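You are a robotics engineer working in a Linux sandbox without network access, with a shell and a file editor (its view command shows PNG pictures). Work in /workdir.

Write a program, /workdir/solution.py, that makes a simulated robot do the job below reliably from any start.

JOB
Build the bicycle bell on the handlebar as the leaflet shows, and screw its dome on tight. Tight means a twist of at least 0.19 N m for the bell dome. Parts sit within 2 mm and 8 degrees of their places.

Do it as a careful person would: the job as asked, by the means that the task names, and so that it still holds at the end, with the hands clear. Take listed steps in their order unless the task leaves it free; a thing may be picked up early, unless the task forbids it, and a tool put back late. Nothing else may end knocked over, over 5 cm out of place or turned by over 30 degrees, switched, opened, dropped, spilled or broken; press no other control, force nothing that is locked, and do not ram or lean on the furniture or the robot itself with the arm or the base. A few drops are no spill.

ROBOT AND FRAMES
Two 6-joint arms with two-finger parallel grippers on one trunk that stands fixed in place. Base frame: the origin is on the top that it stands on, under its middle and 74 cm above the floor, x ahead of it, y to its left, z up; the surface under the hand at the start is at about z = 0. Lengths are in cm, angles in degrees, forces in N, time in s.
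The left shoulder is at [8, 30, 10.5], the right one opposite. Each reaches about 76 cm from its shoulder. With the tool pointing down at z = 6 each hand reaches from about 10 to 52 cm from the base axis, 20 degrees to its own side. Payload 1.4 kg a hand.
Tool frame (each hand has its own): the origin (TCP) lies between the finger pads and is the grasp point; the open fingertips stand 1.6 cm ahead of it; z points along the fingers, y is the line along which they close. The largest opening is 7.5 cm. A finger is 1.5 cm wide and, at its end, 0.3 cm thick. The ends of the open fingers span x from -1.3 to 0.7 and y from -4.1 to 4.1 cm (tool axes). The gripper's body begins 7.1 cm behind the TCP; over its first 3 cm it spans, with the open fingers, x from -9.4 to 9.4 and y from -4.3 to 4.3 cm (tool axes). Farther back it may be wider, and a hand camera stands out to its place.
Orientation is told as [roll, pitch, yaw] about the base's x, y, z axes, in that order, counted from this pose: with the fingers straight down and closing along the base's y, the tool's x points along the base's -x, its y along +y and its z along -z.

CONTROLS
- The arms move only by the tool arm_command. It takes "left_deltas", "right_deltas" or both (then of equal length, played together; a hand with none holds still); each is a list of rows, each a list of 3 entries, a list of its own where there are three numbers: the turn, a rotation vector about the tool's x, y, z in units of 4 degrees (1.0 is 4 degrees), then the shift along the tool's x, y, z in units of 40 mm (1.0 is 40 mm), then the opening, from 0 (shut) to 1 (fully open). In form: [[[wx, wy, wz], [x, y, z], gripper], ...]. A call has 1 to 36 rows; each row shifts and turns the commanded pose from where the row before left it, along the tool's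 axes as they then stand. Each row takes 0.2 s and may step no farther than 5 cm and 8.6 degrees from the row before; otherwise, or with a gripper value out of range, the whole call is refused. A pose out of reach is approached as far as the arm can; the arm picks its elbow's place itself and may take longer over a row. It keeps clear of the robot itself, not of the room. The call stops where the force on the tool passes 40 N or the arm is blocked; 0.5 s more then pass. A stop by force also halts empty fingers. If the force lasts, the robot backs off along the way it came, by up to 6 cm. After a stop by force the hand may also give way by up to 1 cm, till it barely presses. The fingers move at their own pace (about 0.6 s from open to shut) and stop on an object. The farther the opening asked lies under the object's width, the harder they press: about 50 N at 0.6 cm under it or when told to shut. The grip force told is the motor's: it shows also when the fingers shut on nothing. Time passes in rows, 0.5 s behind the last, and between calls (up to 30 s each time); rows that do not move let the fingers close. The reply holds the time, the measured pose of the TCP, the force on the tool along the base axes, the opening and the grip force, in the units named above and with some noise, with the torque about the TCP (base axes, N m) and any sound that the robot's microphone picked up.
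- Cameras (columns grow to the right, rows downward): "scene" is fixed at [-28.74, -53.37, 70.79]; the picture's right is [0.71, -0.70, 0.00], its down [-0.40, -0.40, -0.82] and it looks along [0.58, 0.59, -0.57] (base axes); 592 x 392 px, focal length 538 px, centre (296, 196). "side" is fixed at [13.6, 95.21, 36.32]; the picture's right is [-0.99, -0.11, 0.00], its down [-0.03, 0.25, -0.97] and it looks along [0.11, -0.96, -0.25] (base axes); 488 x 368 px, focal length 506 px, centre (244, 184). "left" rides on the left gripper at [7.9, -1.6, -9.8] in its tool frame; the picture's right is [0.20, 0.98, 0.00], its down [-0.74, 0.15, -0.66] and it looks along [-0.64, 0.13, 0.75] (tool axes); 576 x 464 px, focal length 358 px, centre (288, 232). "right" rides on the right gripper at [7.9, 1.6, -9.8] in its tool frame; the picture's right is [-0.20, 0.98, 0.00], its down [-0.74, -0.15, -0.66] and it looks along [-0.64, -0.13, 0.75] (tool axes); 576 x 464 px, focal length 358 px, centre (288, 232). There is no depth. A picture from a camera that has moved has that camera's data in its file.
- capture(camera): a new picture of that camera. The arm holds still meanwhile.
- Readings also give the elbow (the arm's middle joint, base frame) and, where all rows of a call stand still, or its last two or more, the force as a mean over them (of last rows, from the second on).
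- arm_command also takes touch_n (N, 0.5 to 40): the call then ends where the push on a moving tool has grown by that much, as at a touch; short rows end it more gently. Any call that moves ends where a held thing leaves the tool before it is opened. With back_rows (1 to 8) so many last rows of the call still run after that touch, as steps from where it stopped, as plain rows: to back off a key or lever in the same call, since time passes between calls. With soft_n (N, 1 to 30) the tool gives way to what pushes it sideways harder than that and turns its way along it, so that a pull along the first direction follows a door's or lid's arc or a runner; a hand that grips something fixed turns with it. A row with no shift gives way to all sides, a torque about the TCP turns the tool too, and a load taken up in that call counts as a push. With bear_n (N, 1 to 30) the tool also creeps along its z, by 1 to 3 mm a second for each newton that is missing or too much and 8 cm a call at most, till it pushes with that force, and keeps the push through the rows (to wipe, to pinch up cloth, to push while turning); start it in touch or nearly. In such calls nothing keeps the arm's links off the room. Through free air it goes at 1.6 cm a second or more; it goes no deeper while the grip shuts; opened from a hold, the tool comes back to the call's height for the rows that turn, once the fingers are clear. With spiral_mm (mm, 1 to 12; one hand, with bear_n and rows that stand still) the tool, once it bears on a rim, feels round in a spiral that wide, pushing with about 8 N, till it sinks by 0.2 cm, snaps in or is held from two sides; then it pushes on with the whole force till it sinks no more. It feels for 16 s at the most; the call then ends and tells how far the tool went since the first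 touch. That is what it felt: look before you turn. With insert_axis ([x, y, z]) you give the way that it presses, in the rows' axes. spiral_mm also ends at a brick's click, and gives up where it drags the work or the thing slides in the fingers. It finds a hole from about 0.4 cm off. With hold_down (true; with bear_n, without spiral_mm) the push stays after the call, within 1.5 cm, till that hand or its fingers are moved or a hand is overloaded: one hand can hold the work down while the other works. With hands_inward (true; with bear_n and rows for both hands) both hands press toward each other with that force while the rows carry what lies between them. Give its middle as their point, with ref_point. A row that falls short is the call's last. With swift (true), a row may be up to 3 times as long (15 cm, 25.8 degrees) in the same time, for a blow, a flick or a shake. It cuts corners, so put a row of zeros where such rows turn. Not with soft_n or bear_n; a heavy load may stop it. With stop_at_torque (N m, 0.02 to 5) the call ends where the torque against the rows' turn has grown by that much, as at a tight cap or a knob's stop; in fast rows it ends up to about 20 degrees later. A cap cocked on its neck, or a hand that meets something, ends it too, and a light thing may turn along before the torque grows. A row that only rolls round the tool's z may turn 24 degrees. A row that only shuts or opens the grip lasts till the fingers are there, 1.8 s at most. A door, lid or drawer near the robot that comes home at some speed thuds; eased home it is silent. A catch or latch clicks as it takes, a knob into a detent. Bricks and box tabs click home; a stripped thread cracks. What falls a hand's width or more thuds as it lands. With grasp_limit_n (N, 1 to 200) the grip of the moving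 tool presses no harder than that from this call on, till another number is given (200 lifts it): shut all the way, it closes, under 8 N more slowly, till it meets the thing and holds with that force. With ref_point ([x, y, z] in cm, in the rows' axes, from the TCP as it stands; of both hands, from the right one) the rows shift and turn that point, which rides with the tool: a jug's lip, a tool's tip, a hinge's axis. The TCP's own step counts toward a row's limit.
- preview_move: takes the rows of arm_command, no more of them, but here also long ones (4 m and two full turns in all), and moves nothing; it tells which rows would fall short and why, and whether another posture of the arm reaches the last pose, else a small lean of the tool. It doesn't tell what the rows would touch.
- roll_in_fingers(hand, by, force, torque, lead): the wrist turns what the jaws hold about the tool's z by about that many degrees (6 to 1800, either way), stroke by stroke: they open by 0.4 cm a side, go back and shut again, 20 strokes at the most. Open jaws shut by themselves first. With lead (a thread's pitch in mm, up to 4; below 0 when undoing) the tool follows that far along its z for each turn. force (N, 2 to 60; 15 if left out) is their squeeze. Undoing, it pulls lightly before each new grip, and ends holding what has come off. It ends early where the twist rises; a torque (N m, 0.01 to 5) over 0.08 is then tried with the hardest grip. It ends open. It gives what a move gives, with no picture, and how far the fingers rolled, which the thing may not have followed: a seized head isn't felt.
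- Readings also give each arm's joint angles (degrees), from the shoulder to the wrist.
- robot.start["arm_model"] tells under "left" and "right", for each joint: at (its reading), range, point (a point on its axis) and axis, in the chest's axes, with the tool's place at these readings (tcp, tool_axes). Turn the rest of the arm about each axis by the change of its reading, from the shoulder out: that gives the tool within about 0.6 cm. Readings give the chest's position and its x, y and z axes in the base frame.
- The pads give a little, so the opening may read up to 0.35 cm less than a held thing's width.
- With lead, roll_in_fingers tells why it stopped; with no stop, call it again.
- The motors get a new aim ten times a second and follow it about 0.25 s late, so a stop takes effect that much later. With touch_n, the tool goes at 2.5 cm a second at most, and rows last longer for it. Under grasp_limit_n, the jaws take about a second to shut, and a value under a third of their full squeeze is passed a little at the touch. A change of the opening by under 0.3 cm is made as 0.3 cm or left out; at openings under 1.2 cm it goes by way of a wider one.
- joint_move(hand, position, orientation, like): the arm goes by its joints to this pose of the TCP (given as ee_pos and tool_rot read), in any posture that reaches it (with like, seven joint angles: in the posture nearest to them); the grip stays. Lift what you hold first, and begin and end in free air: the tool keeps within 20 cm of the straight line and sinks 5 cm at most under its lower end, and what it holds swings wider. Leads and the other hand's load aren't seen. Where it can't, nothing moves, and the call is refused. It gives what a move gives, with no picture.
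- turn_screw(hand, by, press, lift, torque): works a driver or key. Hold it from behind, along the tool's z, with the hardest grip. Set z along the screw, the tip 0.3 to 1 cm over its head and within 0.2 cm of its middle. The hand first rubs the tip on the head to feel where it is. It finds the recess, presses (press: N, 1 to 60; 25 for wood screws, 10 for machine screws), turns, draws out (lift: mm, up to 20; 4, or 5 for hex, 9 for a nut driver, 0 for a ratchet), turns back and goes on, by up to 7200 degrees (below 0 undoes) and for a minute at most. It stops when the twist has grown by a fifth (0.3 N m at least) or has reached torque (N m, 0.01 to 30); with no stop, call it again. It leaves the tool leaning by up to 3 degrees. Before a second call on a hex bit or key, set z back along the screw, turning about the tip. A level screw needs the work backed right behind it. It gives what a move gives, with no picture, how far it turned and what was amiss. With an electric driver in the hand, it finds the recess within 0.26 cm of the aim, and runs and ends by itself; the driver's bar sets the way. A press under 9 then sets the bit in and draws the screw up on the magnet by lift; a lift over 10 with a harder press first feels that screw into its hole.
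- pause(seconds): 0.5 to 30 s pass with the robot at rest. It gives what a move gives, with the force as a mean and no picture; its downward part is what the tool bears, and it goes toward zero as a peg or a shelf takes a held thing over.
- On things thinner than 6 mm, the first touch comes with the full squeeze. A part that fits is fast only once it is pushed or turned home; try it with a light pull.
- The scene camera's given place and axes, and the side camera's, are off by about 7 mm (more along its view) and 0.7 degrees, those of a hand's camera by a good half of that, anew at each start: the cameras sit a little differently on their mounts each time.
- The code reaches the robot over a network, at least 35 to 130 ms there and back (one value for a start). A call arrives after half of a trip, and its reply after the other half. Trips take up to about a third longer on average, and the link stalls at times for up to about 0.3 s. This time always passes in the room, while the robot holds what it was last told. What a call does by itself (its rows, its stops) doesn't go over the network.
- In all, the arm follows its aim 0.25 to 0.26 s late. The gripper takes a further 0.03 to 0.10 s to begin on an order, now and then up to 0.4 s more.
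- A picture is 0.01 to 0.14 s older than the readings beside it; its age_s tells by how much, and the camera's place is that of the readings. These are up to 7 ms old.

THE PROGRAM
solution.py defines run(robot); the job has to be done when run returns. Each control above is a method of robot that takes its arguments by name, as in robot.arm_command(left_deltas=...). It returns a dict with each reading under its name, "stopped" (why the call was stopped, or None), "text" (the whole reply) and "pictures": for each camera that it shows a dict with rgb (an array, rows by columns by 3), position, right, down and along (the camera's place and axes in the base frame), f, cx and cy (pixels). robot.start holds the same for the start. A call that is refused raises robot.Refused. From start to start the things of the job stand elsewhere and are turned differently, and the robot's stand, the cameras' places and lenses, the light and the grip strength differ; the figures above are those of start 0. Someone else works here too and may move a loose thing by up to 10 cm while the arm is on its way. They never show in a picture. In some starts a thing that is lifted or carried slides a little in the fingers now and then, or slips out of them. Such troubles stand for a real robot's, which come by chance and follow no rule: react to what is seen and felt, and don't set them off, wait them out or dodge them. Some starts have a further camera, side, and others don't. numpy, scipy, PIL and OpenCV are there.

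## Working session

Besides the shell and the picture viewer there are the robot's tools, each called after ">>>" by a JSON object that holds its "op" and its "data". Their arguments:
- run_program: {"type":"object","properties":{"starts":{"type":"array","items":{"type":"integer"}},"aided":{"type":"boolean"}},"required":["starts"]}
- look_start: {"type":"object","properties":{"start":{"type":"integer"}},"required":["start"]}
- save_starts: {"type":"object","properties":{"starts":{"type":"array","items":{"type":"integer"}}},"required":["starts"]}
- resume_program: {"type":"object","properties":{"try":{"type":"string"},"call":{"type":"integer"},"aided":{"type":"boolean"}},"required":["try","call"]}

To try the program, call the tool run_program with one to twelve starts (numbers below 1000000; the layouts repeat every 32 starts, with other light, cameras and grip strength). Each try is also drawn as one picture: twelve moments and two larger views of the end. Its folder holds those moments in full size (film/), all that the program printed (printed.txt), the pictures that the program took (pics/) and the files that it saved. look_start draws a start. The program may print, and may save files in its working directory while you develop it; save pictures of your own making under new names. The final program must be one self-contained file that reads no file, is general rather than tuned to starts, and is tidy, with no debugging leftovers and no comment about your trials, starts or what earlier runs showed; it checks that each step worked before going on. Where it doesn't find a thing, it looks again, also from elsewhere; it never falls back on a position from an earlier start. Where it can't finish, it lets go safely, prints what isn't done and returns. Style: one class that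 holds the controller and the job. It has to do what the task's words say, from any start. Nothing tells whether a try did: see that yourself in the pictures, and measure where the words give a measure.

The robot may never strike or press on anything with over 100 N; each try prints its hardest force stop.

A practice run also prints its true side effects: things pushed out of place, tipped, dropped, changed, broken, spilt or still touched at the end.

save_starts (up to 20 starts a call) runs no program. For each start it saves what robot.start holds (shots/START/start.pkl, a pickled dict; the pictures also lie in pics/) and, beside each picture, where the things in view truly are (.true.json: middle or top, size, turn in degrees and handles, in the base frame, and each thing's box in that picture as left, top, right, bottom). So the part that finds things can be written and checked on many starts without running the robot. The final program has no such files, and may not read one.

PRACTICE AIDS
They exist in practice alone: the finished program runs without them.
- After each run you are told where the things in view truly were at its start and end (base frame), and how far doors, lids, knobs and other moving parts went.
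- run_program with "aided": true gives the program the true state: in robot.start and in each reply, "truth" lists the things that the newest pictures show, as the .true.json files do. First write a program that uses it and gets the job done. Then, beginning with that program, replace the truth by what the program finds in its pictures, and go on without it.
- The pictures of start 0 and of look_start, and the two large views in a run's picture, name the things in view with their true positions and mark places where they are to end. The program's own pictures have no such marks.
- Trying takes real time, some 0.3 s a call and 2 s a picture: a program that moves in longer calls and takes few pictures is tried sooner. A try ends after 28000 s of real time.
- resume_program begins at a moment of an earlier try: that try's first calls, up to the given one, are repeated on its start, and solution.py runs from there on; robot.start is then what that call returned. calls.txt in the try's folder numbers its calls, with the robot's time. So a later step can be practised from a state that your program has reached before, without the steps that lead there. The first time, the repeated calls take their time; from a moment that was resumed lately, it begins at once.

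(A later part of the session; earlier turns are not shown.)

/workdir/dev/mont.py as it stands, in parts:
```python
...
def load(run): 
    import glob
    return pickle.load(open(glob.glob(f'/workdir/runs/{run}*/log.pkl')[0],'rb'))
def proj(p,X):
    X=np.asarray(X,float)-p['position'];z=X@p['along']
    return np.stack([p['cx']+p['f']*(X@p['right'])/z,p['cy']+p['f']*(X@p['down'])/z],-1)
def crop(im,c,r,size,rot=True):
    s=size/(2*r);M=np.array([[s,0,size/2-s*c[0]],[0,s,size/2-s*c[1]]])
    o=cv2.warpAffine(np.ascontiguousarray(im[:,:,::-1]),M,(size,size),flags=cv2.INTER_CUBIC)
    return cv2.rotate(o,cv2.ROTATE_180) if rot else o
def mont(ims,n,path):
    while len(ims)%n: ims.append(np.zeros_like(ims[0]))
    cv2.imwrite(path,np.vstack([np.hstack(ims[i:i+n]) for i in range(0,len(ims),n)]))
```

```bash
cd /workdir/dev; cat kin.py base.py mont.py geo.py
```

```text
import numpy as np
from scipy.spatial.transform import Rotation as Rot
R0=np.diag([-1.,1,-1])
def rot(rpy): return Rot.from_euler('xyz',rpy,degrees=True).as_matrix()@R0
def rpy(R): return Rot.from_matrix(R@R0).as_euler('xyz',degrees=True)
def expm(v): return Rot.from_rotvec(v).as_matrix()
def logm(R): return Rot.from_matrix(R).as_rotvec()
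IDX=[0,1,3,4,5,6]
class Arm:
    def __init__(s,start,h):
        m=start['arm_model'][h]
        s.at=np.array(m['at'])[IDX]; s.rng=np.array(m['range'])[IDX]
        c=np.array(start['chest position'])
        s.pt=np.array(m['point'])[IDX]+[0,0,10.5]; ax=np.array(m['axis'])[IDX]; s.ax=ax/np.linalg.norm(ax,axis=1)[:,None]
        s.tcp=np.array(m['tcp'])+[0,0,10.5]; U,_,V=np.linalg.svd(np.array(m['tool_axes']).T); s.R=U@V
    def fk(s,q,jac=False):
        R=np.eye(3);t=np.zeros(3);A=[];P=[]
        for i in range(6):
            A.append(R@s.ax[i]);P.append(R@s.pt[i]+t)
            Ri=expm(s.ax[i]*np.radians(q[i]-s.at[i]))
            t=t+R@(s.pt[i]-Ri@s.pt[i]);R=R@Ri
        p=R@s.tcp+t
        if jac:
            A=np.array(A);P=np.array(P)
            return p,R@s.R,np.vstack([np.cross(A,p-P).T,A.T]),P
        return p,R@s.R
    def ik(s,p,R,q0=None):
        if q0 is None:
            q0=s.at.copy(); a=np.degrees(np.arctan2(p[1]-s.pt[0][1],p[0]-s.pt[0][0])); q0[0]=a*s.ax[0][2]
            yaw=np.degrees(np.arctan2(-R[0,1],R[1,1])); q0[5]=((yaw-a+180)%360-180)*np.sign(s.ax[5][2])
        q=np.array(q0,float)
        for it in range(60):
            pc,Rc,J,_=s.fk(q,True)
            e=np.r_[p-pc,logm(R@Rc.T)*20];J=J*np.array([1,1,1,20,20,20])[:,None]
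            if np.linalg.norm(e)<1e-3: break
            d=np.degrees(np.linalg.solve(J.T@J+0.1*np.eye(6),J.T@e));q+=d/max(1,np.abs(d).max()/20)
        margin=np.minimum(q-s.rng[:,0],s.rng[:,1]-q).min()
        return q,(margin if np.linalg.norm(e)<0.05 else -99)
import numpy as np, pickle
from kin import *
class B:
    def __init__(s,robot):
        s.r=robot; s.last=robot.start; s.log=[]
        s.arm={h:Arm(robot.start,h) for h in('left','right')} if 'arm_model' in robot.start else {h:Arm(pickle.load(open('/workdir/shots/0/start.pkl','rb')),h) for h in('left','right')}
        s.g={h:min(1,s.last[h+'_gripper_width']/7.5) for h in('left','right')}
    def pose(s,h): return np.array(s.last[h+'_ee_pos']),rot(s.last[h+'_tool_rot'])
    def q(s,h): return np.array(s.last[h+'_joint angles'])[IDX]
    def go(s,h,p,R,g=None,step=3.0,quiet=False,**kw):
        if g is not None: s.g[h]=g
        p=np.array(p,float)
        p0,Ra=s.pose(h)
        rv=Rot.from_matrix(Ra.T@R).as_rotvec()
        n=int(max(1,np.ceil(np.linalg.norm(p-p0)/step),np.ceil(np.degrees(np.linalg.norm(rv))/7)))
        rows=[];Rc=Ra
        for i in range(n):
            rows.append([list(np.degrees(rv)/n/4),list(Rc.T@(p-p0)/n/4),s.g[h]])
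            Rc=Rc@Rot.from_rotvec(rv/n).as_matrix()
        s.last=s.r.arm_command(**{h+'_deltas':rows},**kw)
        if not quiet: print('go',np.round(p,2),np.round(rpy(R),1),'->',s.last[h+'_ee_pos'],s.last[h+'_tool_rot'],s.last['stopped'],s.last[h+'_force'],s.last[h+'_gripper_width'],s.last['time_s'],[l for l in s.last['text'].split('\n') if 'reach' in l])
    def rel(s,h,d,w=(0,0,0),g=None,n=1,quiet=False,**kw):
        if g is not None: s.g[h]=g
        p0,R=s.pose(h)
        s.last=s.r.arm_command(**{h+'_deltas':[[list(R.T@np.array(w)/4/n),list(R.T@np.array(d)/4/n),s.g[h]]]*n},**kw)
        if not quiet: print('rel',d,w,'->',s.last[h+'_ee_pos'],s.last[h+'_tool_rot'],s.last['stopped'],s.last[h+'_force'],s.last[h+'_gripper_width'],s.last[h+'_finger_force'],s.last['time_s'])
    def cap(s,c,tag=''):
        r=s.r.capture(camera=c); p=r['pictures'][c]
        s.log.append(dict(cam=c,tag=tag,pic=p,read={k:v for k,v in s.last.items() if k not in('pictures','arm_model')},truth=r.get('truth')))
        return p
    def save(s): pickle.dump(s.log,open('log.pkl','wb'))
import cv2,numpy as np,pickle
def load(run): 
    import glob
    return pickle.load(open(glob.glob(f'/workdir/runs/{run}*/log.pkl')[0],'rb'))
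def proj(p,X):
    X=np.asarray(X,float)-p['position'];z=X@p['along']
    return np.stack([p['cx']+p['f']*(X@p['right'])/z,p['cy']+p['f']*(X@p['down'])/z],-1)
def crop(im,c,r,size,rot=True):
    s=size/(2*r);M=np.array([[s,0,size/2-s*c[0]],[0,s,size/2-s*c[1]]])
    o=cv2.warpAffine(np.ascontiguousarray(im[:,:,::-1]),M,(size,size),flags=cv2.INTER_CUBIC)
    return cv2.rotate(o,cv2.ROTATE_180) if rot else o
def mont(ims,n,path):
    while len(ims)%n: ims.append(np.zeros_like(ims[0]))
    cv2.imwrite(path,np.vstack([np.hstack(ims[i:i+n]) for i in range(0,len(ims),n)]))
import numpy as np, cv2
from types import SimpleNamespace as NS
from scipy.spatial.transform import Rotation
from scipy.ndimage import map_coordinates

def unit(v):
    v = np.asarray(v, float)
    return v / np.maximum(np.linalg.norm(v, axis=-1, keepdims=True), 1e-12)
def pose(turn=(0,0,0), shift=(0,0,0)):
    T = np.eye(4); T[:3,:3] = Rotation.from_rotvec(turn, degrees=True).as_matrix(); T[:3,3] = shift
    return T
def twist(T): return np.r_[Rotation.from_matrix(T[:3,:3]).as_rotvec(degrees=True), T[:3,3]]
inv = np.linalg.inv
def carry(T, P): return np.asarray(P, float) @ T[:3,:3].T + T[:3,3]
def arc(r, a0=0, a1=360, n=24, at=(0,0)):
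    a = np.radians(np.linspace(a0, a1, n, endpoint=a1-a0 < 360))
    return np.c_[np.cos(a), np.sin(a)] * r + at
def level(outline, z): return np.c_[outline, np.full(len(outline), z)]
def loft(rings, paint, T=None, hollow=False, step=0.06):
    V = np.array(rings, float)
    if T is not None: V = carry(T, V)
    W = np.roll(V, -1, 1)
    side = unit(np.cross(W[1:]-V[:-1], V[1:]-W[:-1]))
    caps = unit(np.cross(V[[0,-1]], W[[0,-1]]).sum(1)) * [[-1],[1]]
    n = V.shape[1]
    if hollow: side = -side
    layers = np.concatenate([np.tile(caps[0],(1,n,1)), side, np.tile(caps[1],(1,n,1))])
    flat = lambda *a: np.concatenate([x.reshape(-1,3) for x in a])
    A, B = flat(V, V[:-1]), flat(W, V[1:])
    N1, N2 = flat(layers[:-1], np.roll(side,1,1)), flat(layers[1:], side)
    count = np.ceil(np.linalg.norm(B-A, axis=1)/step).astype(int)
    if FREEZE is not None: count = FREEZE(count)
    k = np.repeat(np.arange(len(A)), count)
    s = (np.arange(len(k)) - np.repeat(np.cumsum(count)-count, count) + .5) / count[k]
    normals = flat(side, caps)
    return NS(V=V.reshape(-1,3), normals=normals, offsets=(normals*flat(V[:-1], V[[0,-1],0])).sum(1),
              P=A[k]+(B-A)[k]*s[:,None], along=unit(B-A)[k], N1=N1[k], N2=N2[k], paint=paint, hollow=hollow)
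FREEZE=None
def prism(outline, z0, z1, paint, **kw): return loft([level(outline,z0), level(outline,z1)], paint, **kw)
def lathe(profile, paint, at=(0,0), n=24, **kw): return loft([level(arc(r,n=n,at=at), z) for r,z in profile], paint, **kw)
def rect(x0,x1,y0,y1): return np.array([(x0,y0),(x1,y0),(x1,y1),(x0,y1)],float)
def stadium(half,r): return np.r_[arc(r,-90,90,9,(half,0)), arc(r,90,270,9,(-half,0))]
def model(solids):
    m = NS(solids=[s for s in solids if not s.hollow])
    for key in ('P','along','N1','N2'): setattr(m,key,np.concatenate([getattr(s,key) for s in solids]))
    m.paint = np.concatenate([[s.paint]*len(s.P) for s in solids])
    m.hole = np.concatenate([[s.hollow]*len(s.P) for s in solids])
    m.part = np.concatenate([[i]*len(s.P) for i,s in enumerate(solids)])
    m.crease = (m.N1*m.N2).sum(1) < .7
    return m
def hidden(solids, eye, P, slack=.012):
    out = np.zeros(len(P), bool)
    for s in solids:
        a = s.normals@eye - s.offsets + slack
        b = P@s.normals.T - s.offsets + slack
        with np.errstate(divide='ignore', invalid='ignore'): t = a/(a-b)
        enter = np.where((a>0)&(b<=0), t, 0).max(1); leave = np.where((a<=0)&(b>0), t, 1).min(1)
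        out |= (enter < leave) & ~((a>0)&(b>0)).any(1)
    return out
def pixels(pic, P): return P[...,:2]/P[...,2:]*pic.f + pic.centre
def edges(m, pic, T, screens=()):
    """visible edge samples; T: model->camera"""
    eye = inv(T)[:3,3]; ray = eye - m.P
    f1, f2 = (m.N1*ray).sum(1) > 0, (m.N2*ray).sum(1) > 0
    k = np.flatnonzero(np.where(m.hole, m.crease & (f1|f2), (f1 != f2) | (m.crease & f1 & f2)))
    k = k[~hidden(m.solids, eye, m.P[k])]
    for other, S in screens:
        k = k[~hidden(other.solids, inv(S)[:3,3], carry(inv(S)@T, m.P[k]), -.05)]
    P = carry(T, m.P[k]); u = pixels(pic, P)
    d = pixels(pic, P + .01*m.along[k]@T[:3,:3].T) - u
    n = unit(d[:, ::-1]*[1,-1])
    out = pixels(pic, P + .01*(m.N1[k]+m.N2[k])@T[:3,:3].T) - u
    n *= np.sign((n*out).sum(1)+1e-12)[:,None]
    ok = (P[:,2]>1) & (u>3).all(1) & (u < np.array(pic.rgb.shape[1::-1])-4).all(1)
    return NS(k=k[ok], u=u[ok], n=n[ok], outline=(f1!=f2)[k][ok], weight=np.minimum(np.linalg.norm(d,axis=1)*6,1)[ok])
def picture(p):
    U,_,V=np.linalg.svd(np.array([p['right'],p['down'],p['along']]).T);T=np.eye(4);T[:3,:3]=U@V;T[:3,3]=p['position']
    return NS(rgb=p['rgb'],f=p['f'],centre=np.array([p['cx'],p['cy']])-.5,T=T)
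def sample(img,u): return cv2.remap(img,u[...,0].astype(np.float32),u[...,1].astype(np.float32),cv2.INTER_LINEAR,borderMode=cv2.BORDER_REPLICATE)
def overlay(pic,pts,size=450,margin=1.25,rot=True,centre=None,r=None):
    u=np.concatenate([p for p,_ in pts]);c=(u.min(0)+u.max(0))/2 if centre is None else np.array(centre);r=r or (u.max(0)-u.min(0)).max()/2*margin
    s=size/(2*r)*(-1 if rot else 1);M=np.array([[s,0,size/2-s*c[0]],[0,s,size/2-s*c[1]]])
    o=cv2.warpAffine(np.ascontiguousarray(pic.rgb[:,:,::-1]),M,(size,size),flags=cv2.INTER_CUBIC)
    for p,col in pts:
        for x in (p-c)*s+size/2: cv2.circle(o,(int(x[0]*8),int(x[1]*8)),6,col,-1,cv2.LINE_AA,3)
    return o
```

```bash
cd /workdir/dev; cat shape.py m_parts.py; cat ../solution.py
```

```text
"""offline joint fit of shape parameters and view poses"""
import sys;sys.path.insert(0,'/workdir/dev')
import geo
from geo import *
from mont import load,mont
import pickle
def search(pic,e,reach):
    if not hasattr(pic,'F'): pic.F=cv2.GaussianBlur(np.sqrt(pic.rgb.astype(np.float32)+4),(0,0),.6)
    t=np.arange(-reach-.5,reach+.51,.25)
    tang=e.n[:,::-1]*[1,-1]
    pr=sum(sample(pic.F,e.u[:,None]+t[None,:,None]*e.n[:,None]+a*tang[:,None]) for a in(-.7,0,.7))/3
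    g=np.linalg.norm(pr[:,4:]-pr[:,:-4],axis=2);t=t[2:-2]
    pk=np.zeros(g.shape,bool);pk[:,1:-1]=(g[:,1:-1]>=g[:,2:])&(g[:,1:-1]>g[:,:-2])
    sc=np.where(pk,np.minimum(g,2.5)*np.exp(-.5*(t/(reach*.6))**2),0)
    j=np.clip(sc.argmax(1),2,len(t)-3);i=np.arange(len(j))
    a,b,c=g[i,j-2],g[i,j],g[i,j+2]
    d=t[j]+.5*np.clip(.5*(a-c)/np.minimum(a-2*b+c,-1e-6),-.5,.5)
    return d,np.clip(b/1.0,0,1)**2*(sc.max(1)>.15)
def fit(build,par,free,views,reaches,prior=None,select=None):
    for reach in reaches:
        counts=[];geo.FREEZE=lambda c:(counts.append(c),c)[1]
        m=build(par);dP=[]
        for k in free:
            it=iter(counts);geo.FREEZE=lambda c:next(it)
            dP.append((build({**par,k:par[k]+1e-3}).P-m.P)/1e-3)
        geo.FREEZE=None
        n=len(free)+6*len(views);H=np.eye(n)*1e-2;g=np.zeros(n);H[:len(free),:len(free)]+=np.eye(len(free))*10;tot=[]
        for vi,v in enumerate(views):
            e=edges(m,v.pic,v.T,getattr(v,'screens',()));d,w=search(v.pic,e,reach)
            w=w/(1+(d/(reach*.3))**2)*e.weight
            if select: w=w*select(m,e)
            P=carry(v.T,m.P[e.k]);G=np.c_[e.n,-(e.n*P[:,:2]).sum(1)/P[:,2]]*v.pic.f/P[:,2:]@v.T[:3,:3]
            J=np.c_[np.array([(G*x[e.k]).sum(1) for x in dP]).reshape(len(free),len(P)).T,np.radians(np.cross(m.P[e.k],G)),G]
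            ix=np.r_[:len(free),len(free)+6*vi:len(free)+6*vi+6]
            H[np.ix_(ix,ix)]+=J.T@(J*w[:,None]);g[ix]+=J.T@(w*d);v.rms=np.sqrt((w*d*d).sum()/w.sum());v.e=e;v.d=d;v.w=w;tot.append(v.rms)
            H[ix[-6:-3],ix[-6:-3]]+=reach**2*.3
        x=np.linalg.solve(H,g)
        for i,k in enumerate(free): par[k]+=x[i]
        for vi,v in enumerate(views): y=x[len(free)+6*vi:][:6];v.T=v.T@pose(y[:3],y[3:])
    print('rms',np.round(tot,2));print({k:round(float(par[k]),3) for k in free})
    return build(par)
def show(m,views,n,path='/workdir/v/a.png',size=450):
    mont([overlay(v.pic,[(edges(m,v.pic,v.T,getattr(v,'screens',())).u[::1],(0,255,0))],size) for v in views],n,path)
def coarse(m,v,span=40):
    """slide the edge set over the picture"""
    e=edges(m,v.pic,v.T);F=cv2.GaussianBlur(np.sqrt(v.pic.rgb.astype(np.float32)+4),(0,0),1.5)
    gx,gy=cv2.Sobel(F,-1,1,0)/8,cv2.Sobel(F,-1,0,1)/8;best=(-1,);c=e.u.mean(0);k=slice(None,None,max(1,len(e.u)//300))
    sh=np.mgrid[-span:span+1:2,-span:span+1:2].reshape(2,-1).T
    for s in(.88,.91,.94,.97,1,1.03,1.06,1.1):
        u=((e.u[k]-c)*s+c)[None]+sh[:,None]
        sc=np.minimum(np.linalg.norm(sample(gx,u)*e.n[k][None,:,:1]+sample(gy,u)*e.n[k][None,:,1:],axis=2),.7).mean(1)
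        if sc.max()>best[0]: best=(sc.max(),s,sh[sc.argmax()])
    _,s,sh=best;C=carry(v.T,m.P[e.k]).mean(0);z=C[2]/s;C2=np.r_[(pixels(v.pic,C)+sh-v.pic.centre)/v.pic.f*z,z]
    v.T=pose(shift=C2-C)@v.T
from shape import *
from kin import Arm,IDX
from m_fing import tool
np.set_printoptions(linewidth=200,suppress=True)
st=pickle.load(open('/workdir/shots/0/start.pkl','rb'));A=Arm(st,'right');_,Cn=pickle.load(open('a1.pkl','rb'))
X=np.array([-0.34,0.86,-0.5,0.96,0.8,-0.55,0.32,-0.16,-0.17,0.32,-0.22,-0.25])
def cal(l):
    pic=picture(l['pic'])
    if l['cam']=='right':
        p,R=A.fk(np.array(l['read']['right_joint angles'])[IDX]+X[:6]);T=np.eye(4);T[:3,:3]=R;T[:3,3]=p;pic.T=T@Cn@pose(X[6:9],X[9:])
    return pic
def rbox(x,y,z0,z1,c,paint,T):
    def o(x,y,c): return np.array([(x,-y+c),(x,y-c),(x-c,y),(-x+c,y),(-x,y-c),(-x,-y+c),(-x+c,-y),(x-c,-y)])
    return loft([level(o(x-c,y-c,.01),z0),level(o(x,y,c),z0+c),level(o(x,y,c),z1-c),level(o(x-c,y-c,.01),z1)],paint,T)
def lever(p):
    Tb=pose([0,0,p['bend']])
    return model([prism(np.array([(-p['L'],-p['w0']),(0,-p['w1']),(0,p['w1']),(-p['L'],p['w0'])]),0,p['t'],'red'),
      prism(rect(0,p['px'],-p['w2'],p['w2']),0,p['t'],'red',T=Tb),
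      lathe([(p['hr'],0),(p['hr'],p['hh'])],'red'),lathe([(p['r'],0),(p['r'],p['hh'])],'hole',hollow=True),
      rbox(p['pt'],p['pw'],0,p['ph'],.1,'red',Tb@pose(shift=[p['px'],0,0]))])
def bridge(p): return model([prism(stadium(1.3,p['R']),0,p['h'],'blue')]+[lathe([(p['r'],0),(p['r'],p['h'])],'hole',(x,0),hollow=True) for x in(-1.3,1.3)])
def gear(p): return model([lathe([(p['R'],p['z']),(p['R'],.8)],'ivory',n=48),lathe([(p['r'],0),(p['r'],.8)],'hole',hollow=True),lathe([(p['pr'],0),(p['pr'],p['z'])],'ivory')])
if __name__=='__main__':
    L=load('006');L5=load('005');ims=[]
    par=dict(bend=5,L=2.25,w0=.45,w1=.42,t=.22,px=3.0,w2=.33,hr=.42,hh=.8,r=.21,pt=.3,pw=.85,ph=1.4)
    views=[NS(pic=cal(l)) for l in L[14:21]+[L5[11],L5[13]]]
    for v in views: v.T=inv(v.pic.T)@pose([0,0,-27],[38.9,-9.8,0]);coarse(lever(par),v,20)
    fit(lever,par,[],views,[4,4,3,3])
    m=fit(lever,par,[k for k in par if k!='px'],views,[4,4,3,3,3,2,2,2,1.5,1.5])
    print(np.round([twist(v.pic.T@v.T) for v in views],2))
    ims+=[overlay(v.pic,[(edges(m,v.pic,v.T).u,(0,255,0))],400) for v in views[:7:2]]
    par=dict(R=.45,h=.5,r=.21);views=[NS(pic=cal(l)) for l in L[7:14]]
    for v in views: v.T=inv(v.pic.T)@pose([0,0,-93],[18.1,7.6,2]);coarse(bridge(par),v,70)
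    m=fit(bridge,par,list(par),views,[4,4,3,3,3,2,2,2,1.5,1.5])
    print(np.round([twist(v.pic.T@v.T) for v in views],2))
    ims+=[overlay(v.pic,[(edges(m,v.pic,v.T).u,(0,255,0))],400) for v in views[:7:2]]
    mont(ims,4,'/workdir/v/a.png')
import sys;sys.path.insert(0,'/workdir/dev')
from base import *
def orbit(b,h,c,name,z):
    A=b.arm[h]; c=np.array(c)
    a=np.degrees(np.arctan2(c[1]-A.pt[0][1],c[0]-A.pt[0][0]))
    for k,dy in enumerate([-100,-50,0,50,100]):
        Rz=rot([0,0,a+dy])@R0
        off,tilt=[((0,0,z),0),((-3.5 if z>8 else -1,0,z),-12)][k%2]
        p=np.r_[c[:2],0]+Rz@np.array(off);R=Rz@rot([0,tilt,0])
        q,m=A.ik(p,R)
        if m<1: print('skip',dy,m);continue
        b.go(h,p,R,quiet=True);b.cap(h,name);b.log[-1]['c']=c
    b.go(h,np.r_[c[:2],13],rot([0,0,a]),quiet=True)
    b.go(h,[22,A.pt[0][1]*1.2,14],rot([0,0,0]),quiet=True)
def run(robot):
    b=B(robot)
    T={t['name']:t for t in robot.start['truth']}
    b.go('left',[24,34,14],rot([0,0,0]),quiet=True)
    b.go('right',[24,-34,14],rot([0,0,0]),quiet=True)
    for n in('thumb lever','striker'):
        c=T[n]['centre'];h='left' if c[1]>3 else 'right'
        free=(c[1]>12 or c[0]<20) and c[0]<33
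        if T[n]['tilt']==0 and not(free and (n=='striker' or c[2]>1)): continue
        b.go(h,[c[0]-2,c[1],14],rot([0,-10,0]),quiet=True)
        orbit(b,h,c,n,5.5 if free else 12.5)
    if abs(T['striker']['centre'][0]-18.8)<.1:
        b.go('right',[24,-10,15],rot([0,0,45]))
        b.go('left',[19,16,19],rot([0,-50,-70]))
        for yaw,g in((45,1),(0,1),(-45,1),(90,1),(135,1),(135,.15),(90,.15),(0,.15)):
            b.go('right',[24,-10,15],rot([0,0,yaw]),g=g);b.cap('left','other')
    b.save()
```

```bash
cd /workdir/dev; cat > v8.py <<'E'
from mont import *
import sys
for run in ['008_start15','008_start16','008_start20','008_start23','008_start29','008_start7','008_start9']:
    L=load(run)
    print(run,[(l['cam'][0],l['tag'][:3]) for l in L])
ims=[]
for run in ['008_start15','008_start29','008_start20','008_start9']:
    for l in load(run):
        if l['tag']=='striker':
            p=l['pic'];u=proj(p,l['c']);z=(np.array(l['c'])-p['position'])@p['along']
            ims.append(crop(p['rgb'],u,4.2*p['f']/z,320))
mont(ims,5,'/workdir/v/a.png')
ims=[]
for run in ['008_start16','008_start23','008_start7','008_start9']:
    for l in load(run):
        if l['tag']=='thumb lever':
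            p=l['pic'];u=proj(p,l['c']);z=(np.array(l['c'])-p['position'])@p['along']
            ims.append(crop(p['rgb'],u,4.6*p['f']/z,320))
mont(ims,5,'/workdir/v/b.png')
E
python v8.py
```

```text
008_start15 [('r', 'str'), ('r', 'str'), ('r', 'str'), ('r', 'str'), ('r', 'str'), ('l', 'oth'), ('l', 'oth'), ('l', 'oth'), ('l', 'oth'), ('l', 'oth'), ('l', 'oth'), ('l', 'oth'), ('l', 'oth')]
008_start16 [('r', 'thu'), ('r', 'thu'), ('r', 'thu'), ('r', 'thu'), ('r', 'thu')]
008_start20 [('r', 'str'), ('r', 'str'), ('r', 'str'), ('r', 'str'), ('r', 'str')]
008_start23 [('r', 'thu'), ('r', 'thu'), ('r', 'thu'), ('r', 'thu')]
008_start29 [('l', 'str'), ('l', 'str'), ('l', 'str'), ('l', 'str'), ('l', 'str')]
008_start7 [('l', 'thu'), ('l', 'thu'), ('l', 'thu'), ('l', 'thu'), ('l', 'thu')]
008_start9 [('r', 'thu'), ('r', 'thu'), ('r', 'thu'), ('r', 'thu'), ('l', 'str'), ('l', 'str'), ('l', 'str'), ('l', 'str'), ('l', 'str')]
```

View /workdir/v/a.png

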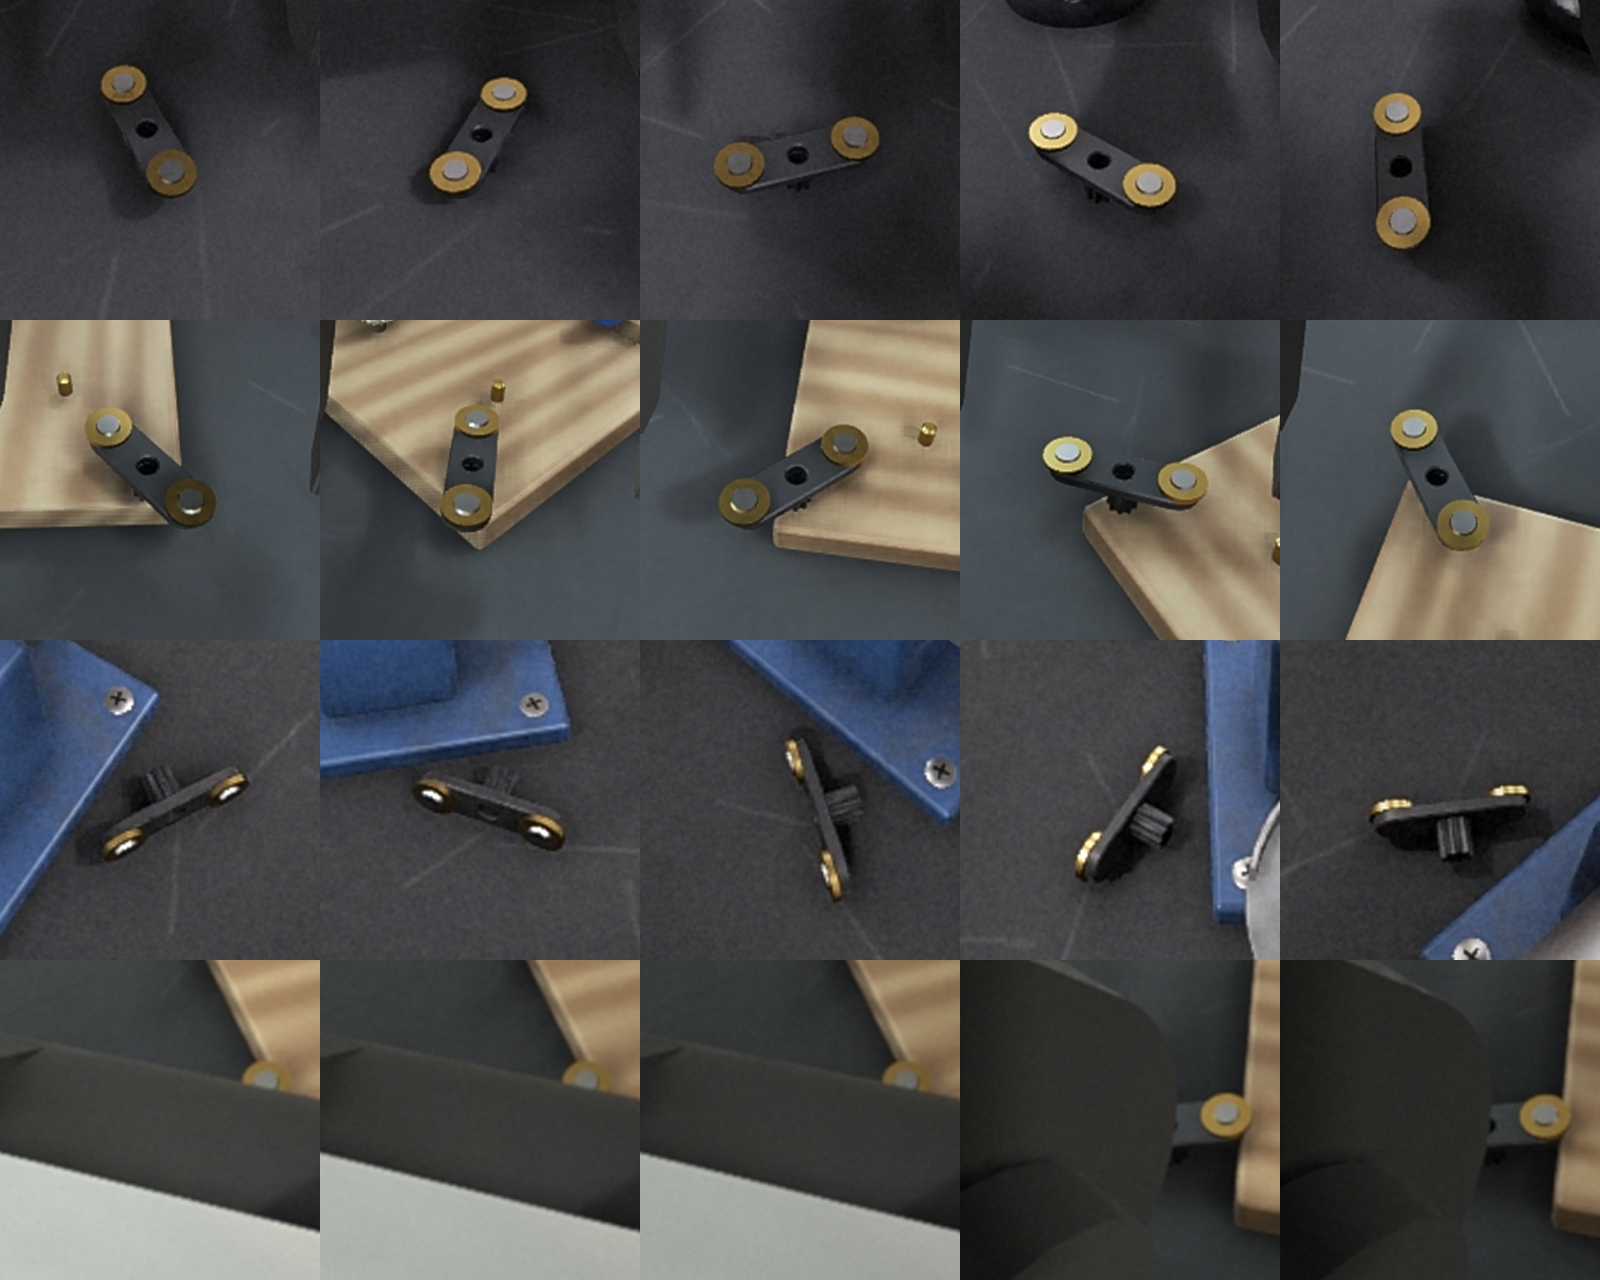

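View /workdir/v/b.png

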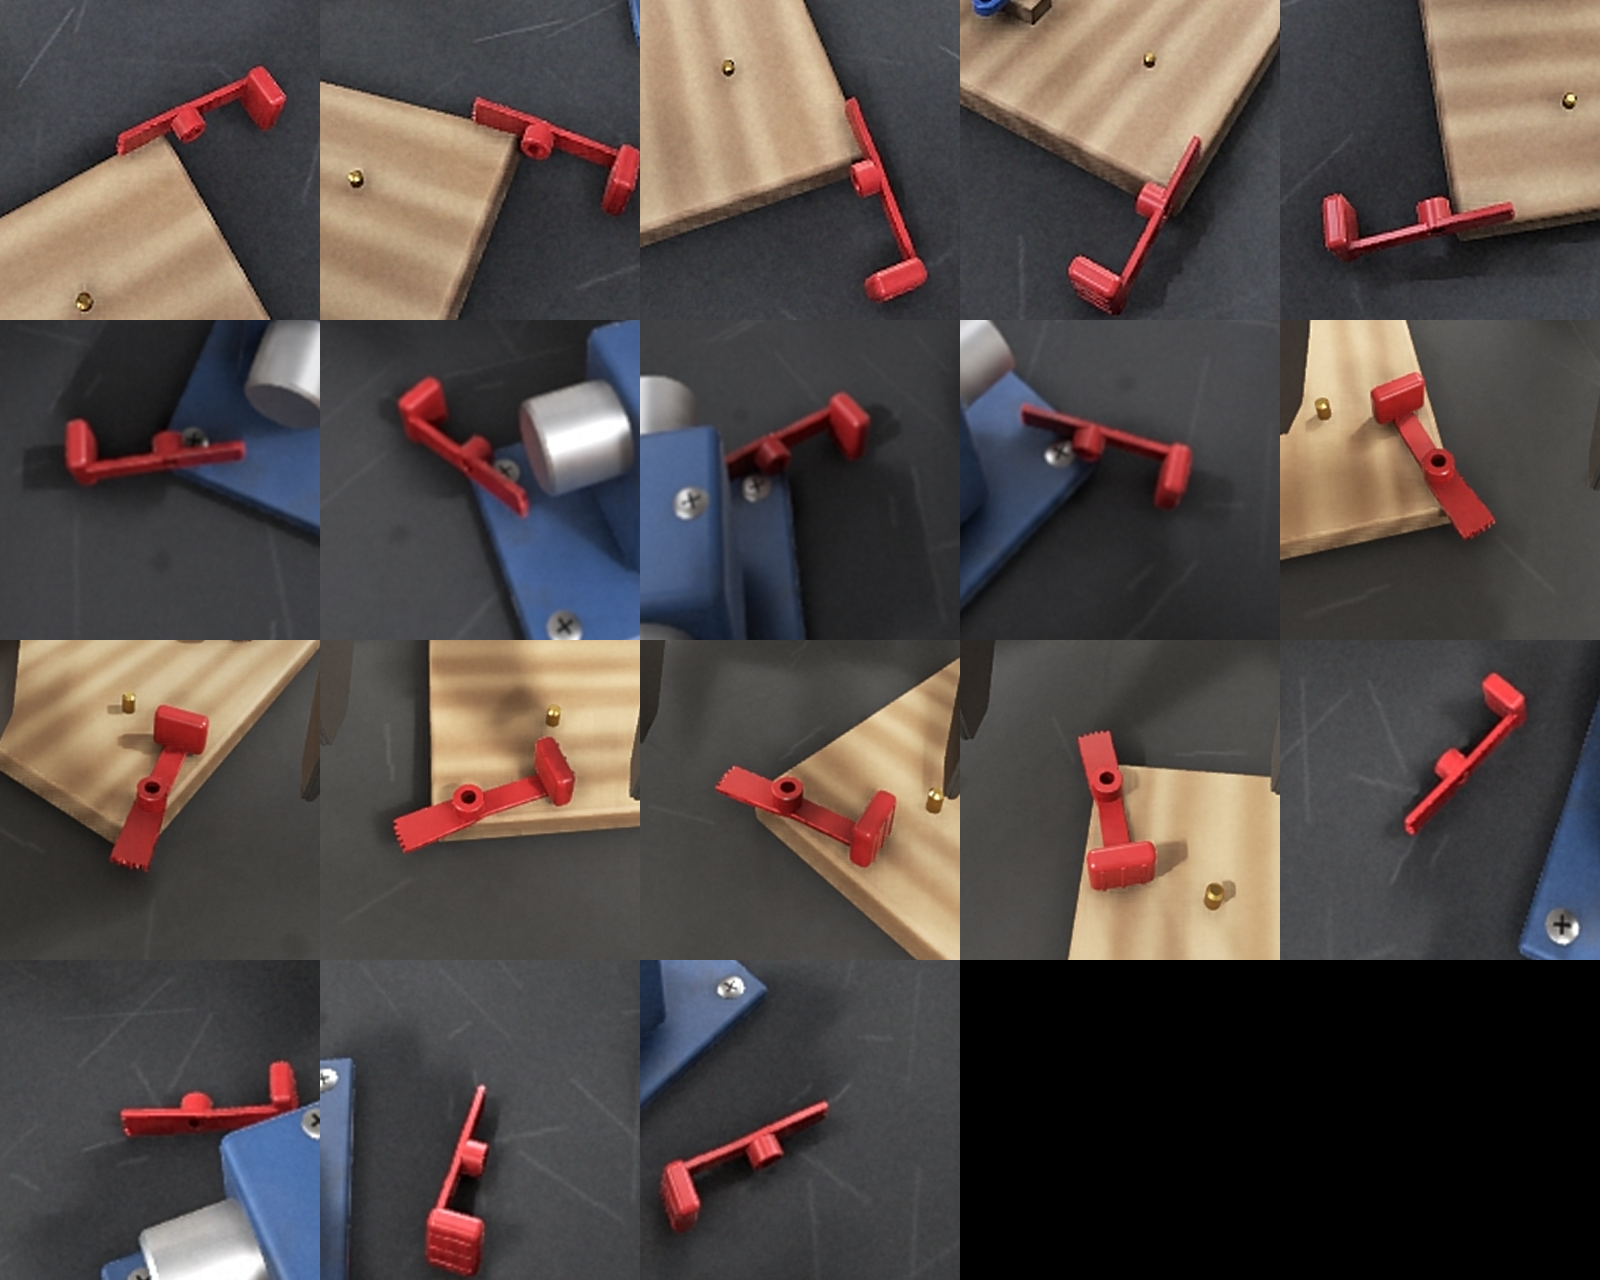

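```bash
cd /workdir/dev; cat ../runs/008_start9/printed.txt | tail -20; cat ../runs/008_start9/calls.txt | cut -c1-220; python - <<'E'
from mont import *
L=load('008_start9')
for l in L: r=l['read'];print(l['cam'],l['c'],r['left_ee_pos'],r['left_tool_rot'],r['right_ee_pos'],r['right_tool_rot'],r['stopped'],[x for x in r['text'].split('\n') if ':' not in x])
L=load('008_start15')
mont([np.ascontiguousarray(l['pic']['rgb'][::-1,::-1,::-1]) for l in L if l['tag']=='other'],3,'/workdir/v/a.png')
E
```

```text
skip 0 -13.075692558576876
1 1.8 s arm_command
2 3.6 s arm_command
3 6.6 s arm_command
4 9.1 s arm_command
5 9.2 s capture
6 11.4 s arm_command
7 11.4 s capture
8 15.0 s arm_command
9 15.1 s capture
10 17.3 s arm_command
11 17.4 s capture
12 19.0 s arm_command
13 23.0 s arm_command
14 24.8 s arm_command
15 26.8 s arm_command
16 26.8 s capture
17 27.6 s arm_command
18 27.7 s capture
19 28.5 s arm_command
20 28.6 s capture
21 30.4 s arm_command
22 30.4 s capture
23 31.2 s arm_command
24 31.3 s capture
25 32.9 s arm_command
26 34.5 s arm_command
right [37.1 -1.9  0.7] [24.3, 33.83, 13.88] [0.0, 0.1, 0.1] [36.92, -1.63, 12.18] [-0.4, -0.6, -57.4] None []
right [37.1 -1.9  0.7] [24.3, 33.83, 13.88] [0.0, 0.1, 0.1] [33.74, -1.58, 12.63] [0.6, -11.9, -9.0] None []
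right [37.1 -1.9  0.7] [24.29, 33.82, 13.88] [0.0, 0.1, 0.1] [37.25, -5.16, 12.68] [-0.4, -12.0, 92.6] None []
right [37.1 -1.9  0.7] [24.29, 33.83, 13.88] [0.0, 0.1, 0.1] [37.14, -1.95, 12.66] [-0.6, -0.4, 141.9] None []
left [14.4 24.2  0.8] [12.87, 24.69, 11.82] [3.0, -7.6, -38.4] [22.09, -36.11, 13.96] [-0.4, -0.6, -0.6] None []
left [14.4 24.2  0.8] [12.87, 24.69, 11.82] [3.0, -7.6, -38.4] [22.08, -36.11, 13.96] [-0.4, -0.6, -0.6] None []
left [14.4 24.2  0.8] [12.87, 24.69, 11.82] [3.0, -7.6, -38.4] [22.08, -36.11, 13.96] [-0.4, -0.6, -0.6] None []
left [14.4 24.2  0.8] [12.96, 24.19, 8.09] [1.5, -9.8, -7.6] [22.08, -36.11, 13.96] [-0.4, -0.6, -0.6] None []
left [14.4 24.2  0.8] [13.05, 24.24, 8.06] [1.5, -9.8, -7.0] [22.07, -36.11, 13.96] [-0.4, -0.6, -0.6] None []
```

View /workdir/v/a.png

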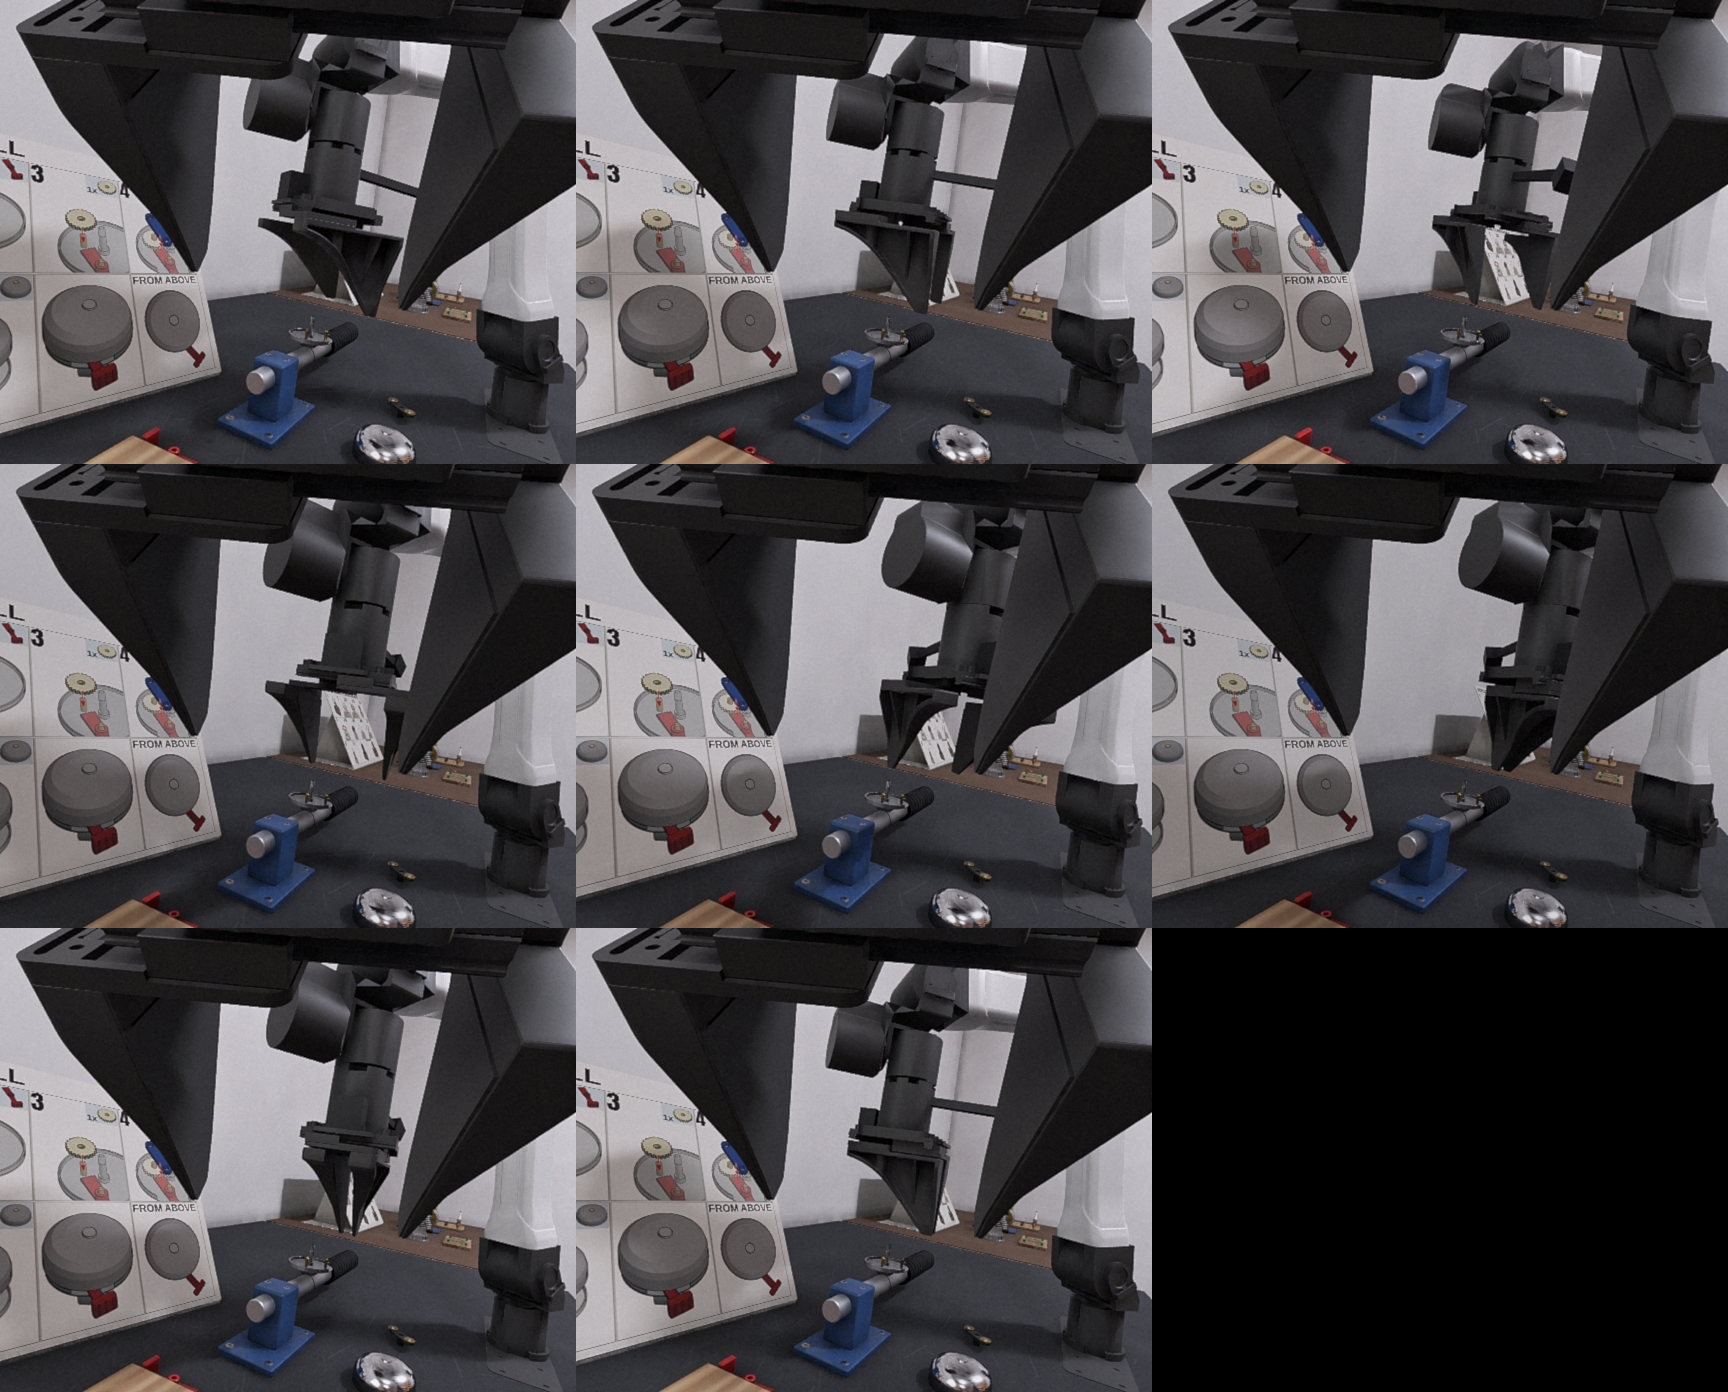

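```bash
cd /workdir/dev
python - <<'E'
import json,pickle
from mont import *
for s in (0,7,9,13,15,16,19,20,23,29):
    t=json.load(open(f'/workdir/shots/{s}/pics/000_scene.true.json')) if 0 else None
import glob
print(glob.glob('/workdir/shots/0/*'),glob.glob('/workdir/shots/0/pics/*'))
for s in (0,9,15,16,20,23,29):
    seen={}
    for f in glob.glob(f'/workdir/shots/{s}/pics/*.true.json'):
        d=json.load(open(f))
        for t in (d if isinstance(d,list) else d['things']): seen[t['name']]=t
    for n,t in seen.items():
        if s==0 or n in('striker','thumb lever'): print(s,{k:v for k,v in t.items() if 'box' not in k})
L=load('006')
ims=[]
for l in L[:14]:
    p=l['pic'];c=[24.2,14.8,2] if len(ims)<7 else [18.1,7.6,2.2];u=proj(p,c);z=(np.array(c)-p['position'])@p['along']
    hsv=cv2.cvtColor(p['rgb'],cv2.COLOR_RGB2HSV)
    ims.append(crop(p['rgb'],u,3.6*p['f']/z,400))
mont(ims[:4]+ims[4:7]+ims[7:12],4,'/workdir/v/a.png')
E
```

```text
['/workdir/shots/0/start.pkl', '/workdir/shots/0/pics'] ['/workdir/shots/0/pics/000_scene.png', '/workdir/shots/0/pics/000_left.json', '/workdir/shots/0/pics/000_left.png', '/workdir/shots/0/pics/000_side.true.json', '/workdir/shots/0/pics/000_scene.json', '/workdir/shots/0/pics/000_scene.true.json', '/workdir/shots/0/pics/000_right.true.json', '/workdir/shots/0/pics/000_right.png', '/workdir/shots/0/pics/000_left.true.json', '/workdir/shots/0/pics/000_side.json', '/workdir/shots/0/pics/000_right.json', '/workdir/shots/0/pics/000_side.png']
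0 {'name': 'thumb lever', 'centre': [39.3, -10.0, 0.7], 'size': [4.2, 4.7, 1.4], 'yaw': 24.0, 'tilt': 0, 'foot_top_z': [0.0, 1.4]}
0 {'name': 'gear', 'centre': [24.2, 14.8, 2.0], 'size': [1.9, 1.9, 0.8], 'yaw': -93.0, 'tilt': 0, 'foot_top_z': [1.6, 2.4]}
0 {'name': 'bridge', 'centre': [18.1, 7.6, 2.2], 'size': [3.5, 0.9, 0.5], 'yaw': -93.0, 'tilt': 0, 'foot_top_z': [2.0, 2.5]}
0 {'name': 'striker', 'centre': [23.6, 0.9, 0.7], 'size': [4.3, 1.2, 1.4], 'yaw': -114.0, 'tilt': 180, 'foot_top_z': [0.0, 1.4]}
0 {'name': 'bell dome', 'centre': [22.8, -19.9, 1.3], 'size': [5.8, 5.7, 2.6], 'yaw': 95.0, 'tilt': 0, 'foot_top_z': [0.0, 2.6]}
0 {'name': 'bell leaflet', 'centre': [50.1, 27.8, 13.3], 'size': [42.0, 19.3, 26.5], 'yaw': -89.0, 'tilt': 0, 'foot_top_z': [0.0, 26.5]}
0 {'name': 'bell parts board', 'centre': [21.0, 10.9, 1.1], 'size': [15.0, 12.4, 2.1], 'yaw': -93.0, 'tilt': 0, 'foot_top_z': [0.0, 2.1]}
9 {'name': 'thumb lever', 'centre': [37.1, -1.9, 0.7], 'size': [4.2, 4.7, 1.4], 'yaw': -112.0, 'tilt': 90, 'foot_top_z': [-2.5, 3.8]}
9 {'name': 'striker', 'centre': [14.4, 24.2, 0.8], 'size': [4.3, 1.2, 1.4], 'yaw': -88.0, 'tilt': 8, 'foot_top_z': [-0.3, 1.8]}
15 {'name': 'thumb lever', 'centre': [33.7, 3.8, 0.7], 'size': [4.2, 4.7, 1.4], 'yaw': 56.0, 'tilt': 0, 'foot_top_z': [0.0, 1.4]}
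15 {'name': 'striker', 'centre': [18.8, -18.9, 0.7], 'size': [4.3, 1.2, 1.4], 'yaw': -41.0, 'tilt': 0, 'foot_top_z': [0.0, 1.4]}
16 {'name': 'thumb lever', 'centre': [22.1, 0.7, 1.3], 'size': [4.2, 4.7, 1.4], 'yaw': -109.0, 'tilt': 90, 'foot_top_z': [-1.8, 4.5]}
16 {'name': 'striker', 'centre': [35.2, 17.2, 0.7], 'size': [4.3, 1.2, 1.4], 'yaw': 144.0, 'tilt': 0, 'foot_top_z': [0.0, 1.4]}
20 {'name': 'thumb lever', 'centre': [36.3, 1.2, 0.7], 'size': [4.2, 4.7, 1.4], 'yaw': 76.0, 'tilt': 0, 'foot_top_z': [0.0, 1.4]}
20 {'name': 'striker', 'centre': [25.6, -0.1, 0.6], 'size': [4.3, 1.2, 1.4], 'yaw': -121.0, 'tilt': 90, 'foot_top_z': [0.0, 1.2]}
23 {'name': 'thumb lever', 'centre': [34.0, -2.7, 1.1], 'size': [4.2, 4.7, 1.4], 'yaw': 29.0, 'tilt': 90, 'foot_top_z': [-2.0, 4.3]}
23 {'name': 'striker', 'centre': [38.4, -12.2, 0.7], 'size': [4.3, 1.2, 1.4], 'yaw': 52.0, 'tilt': 0, 'foot_top_z': [0.0, 1.4]}
29 {'name': 'thumb lever', 'centre': [26.3, -28.4, 0.7], 'size': [4.2, 4.7, 1.4], 'yaw': -100.0, 'tilt': 0, 'foot_top_z': [0.0, 1.4]}
29 {'name': 'striker', 'centre': [25.7, 19.2, 1.9], 'size': [4.3, 1.2, 1.4], 'yaw': 107.0, 'tilt': 0, 'foot_top_z': [1.2, 2.6]}
```

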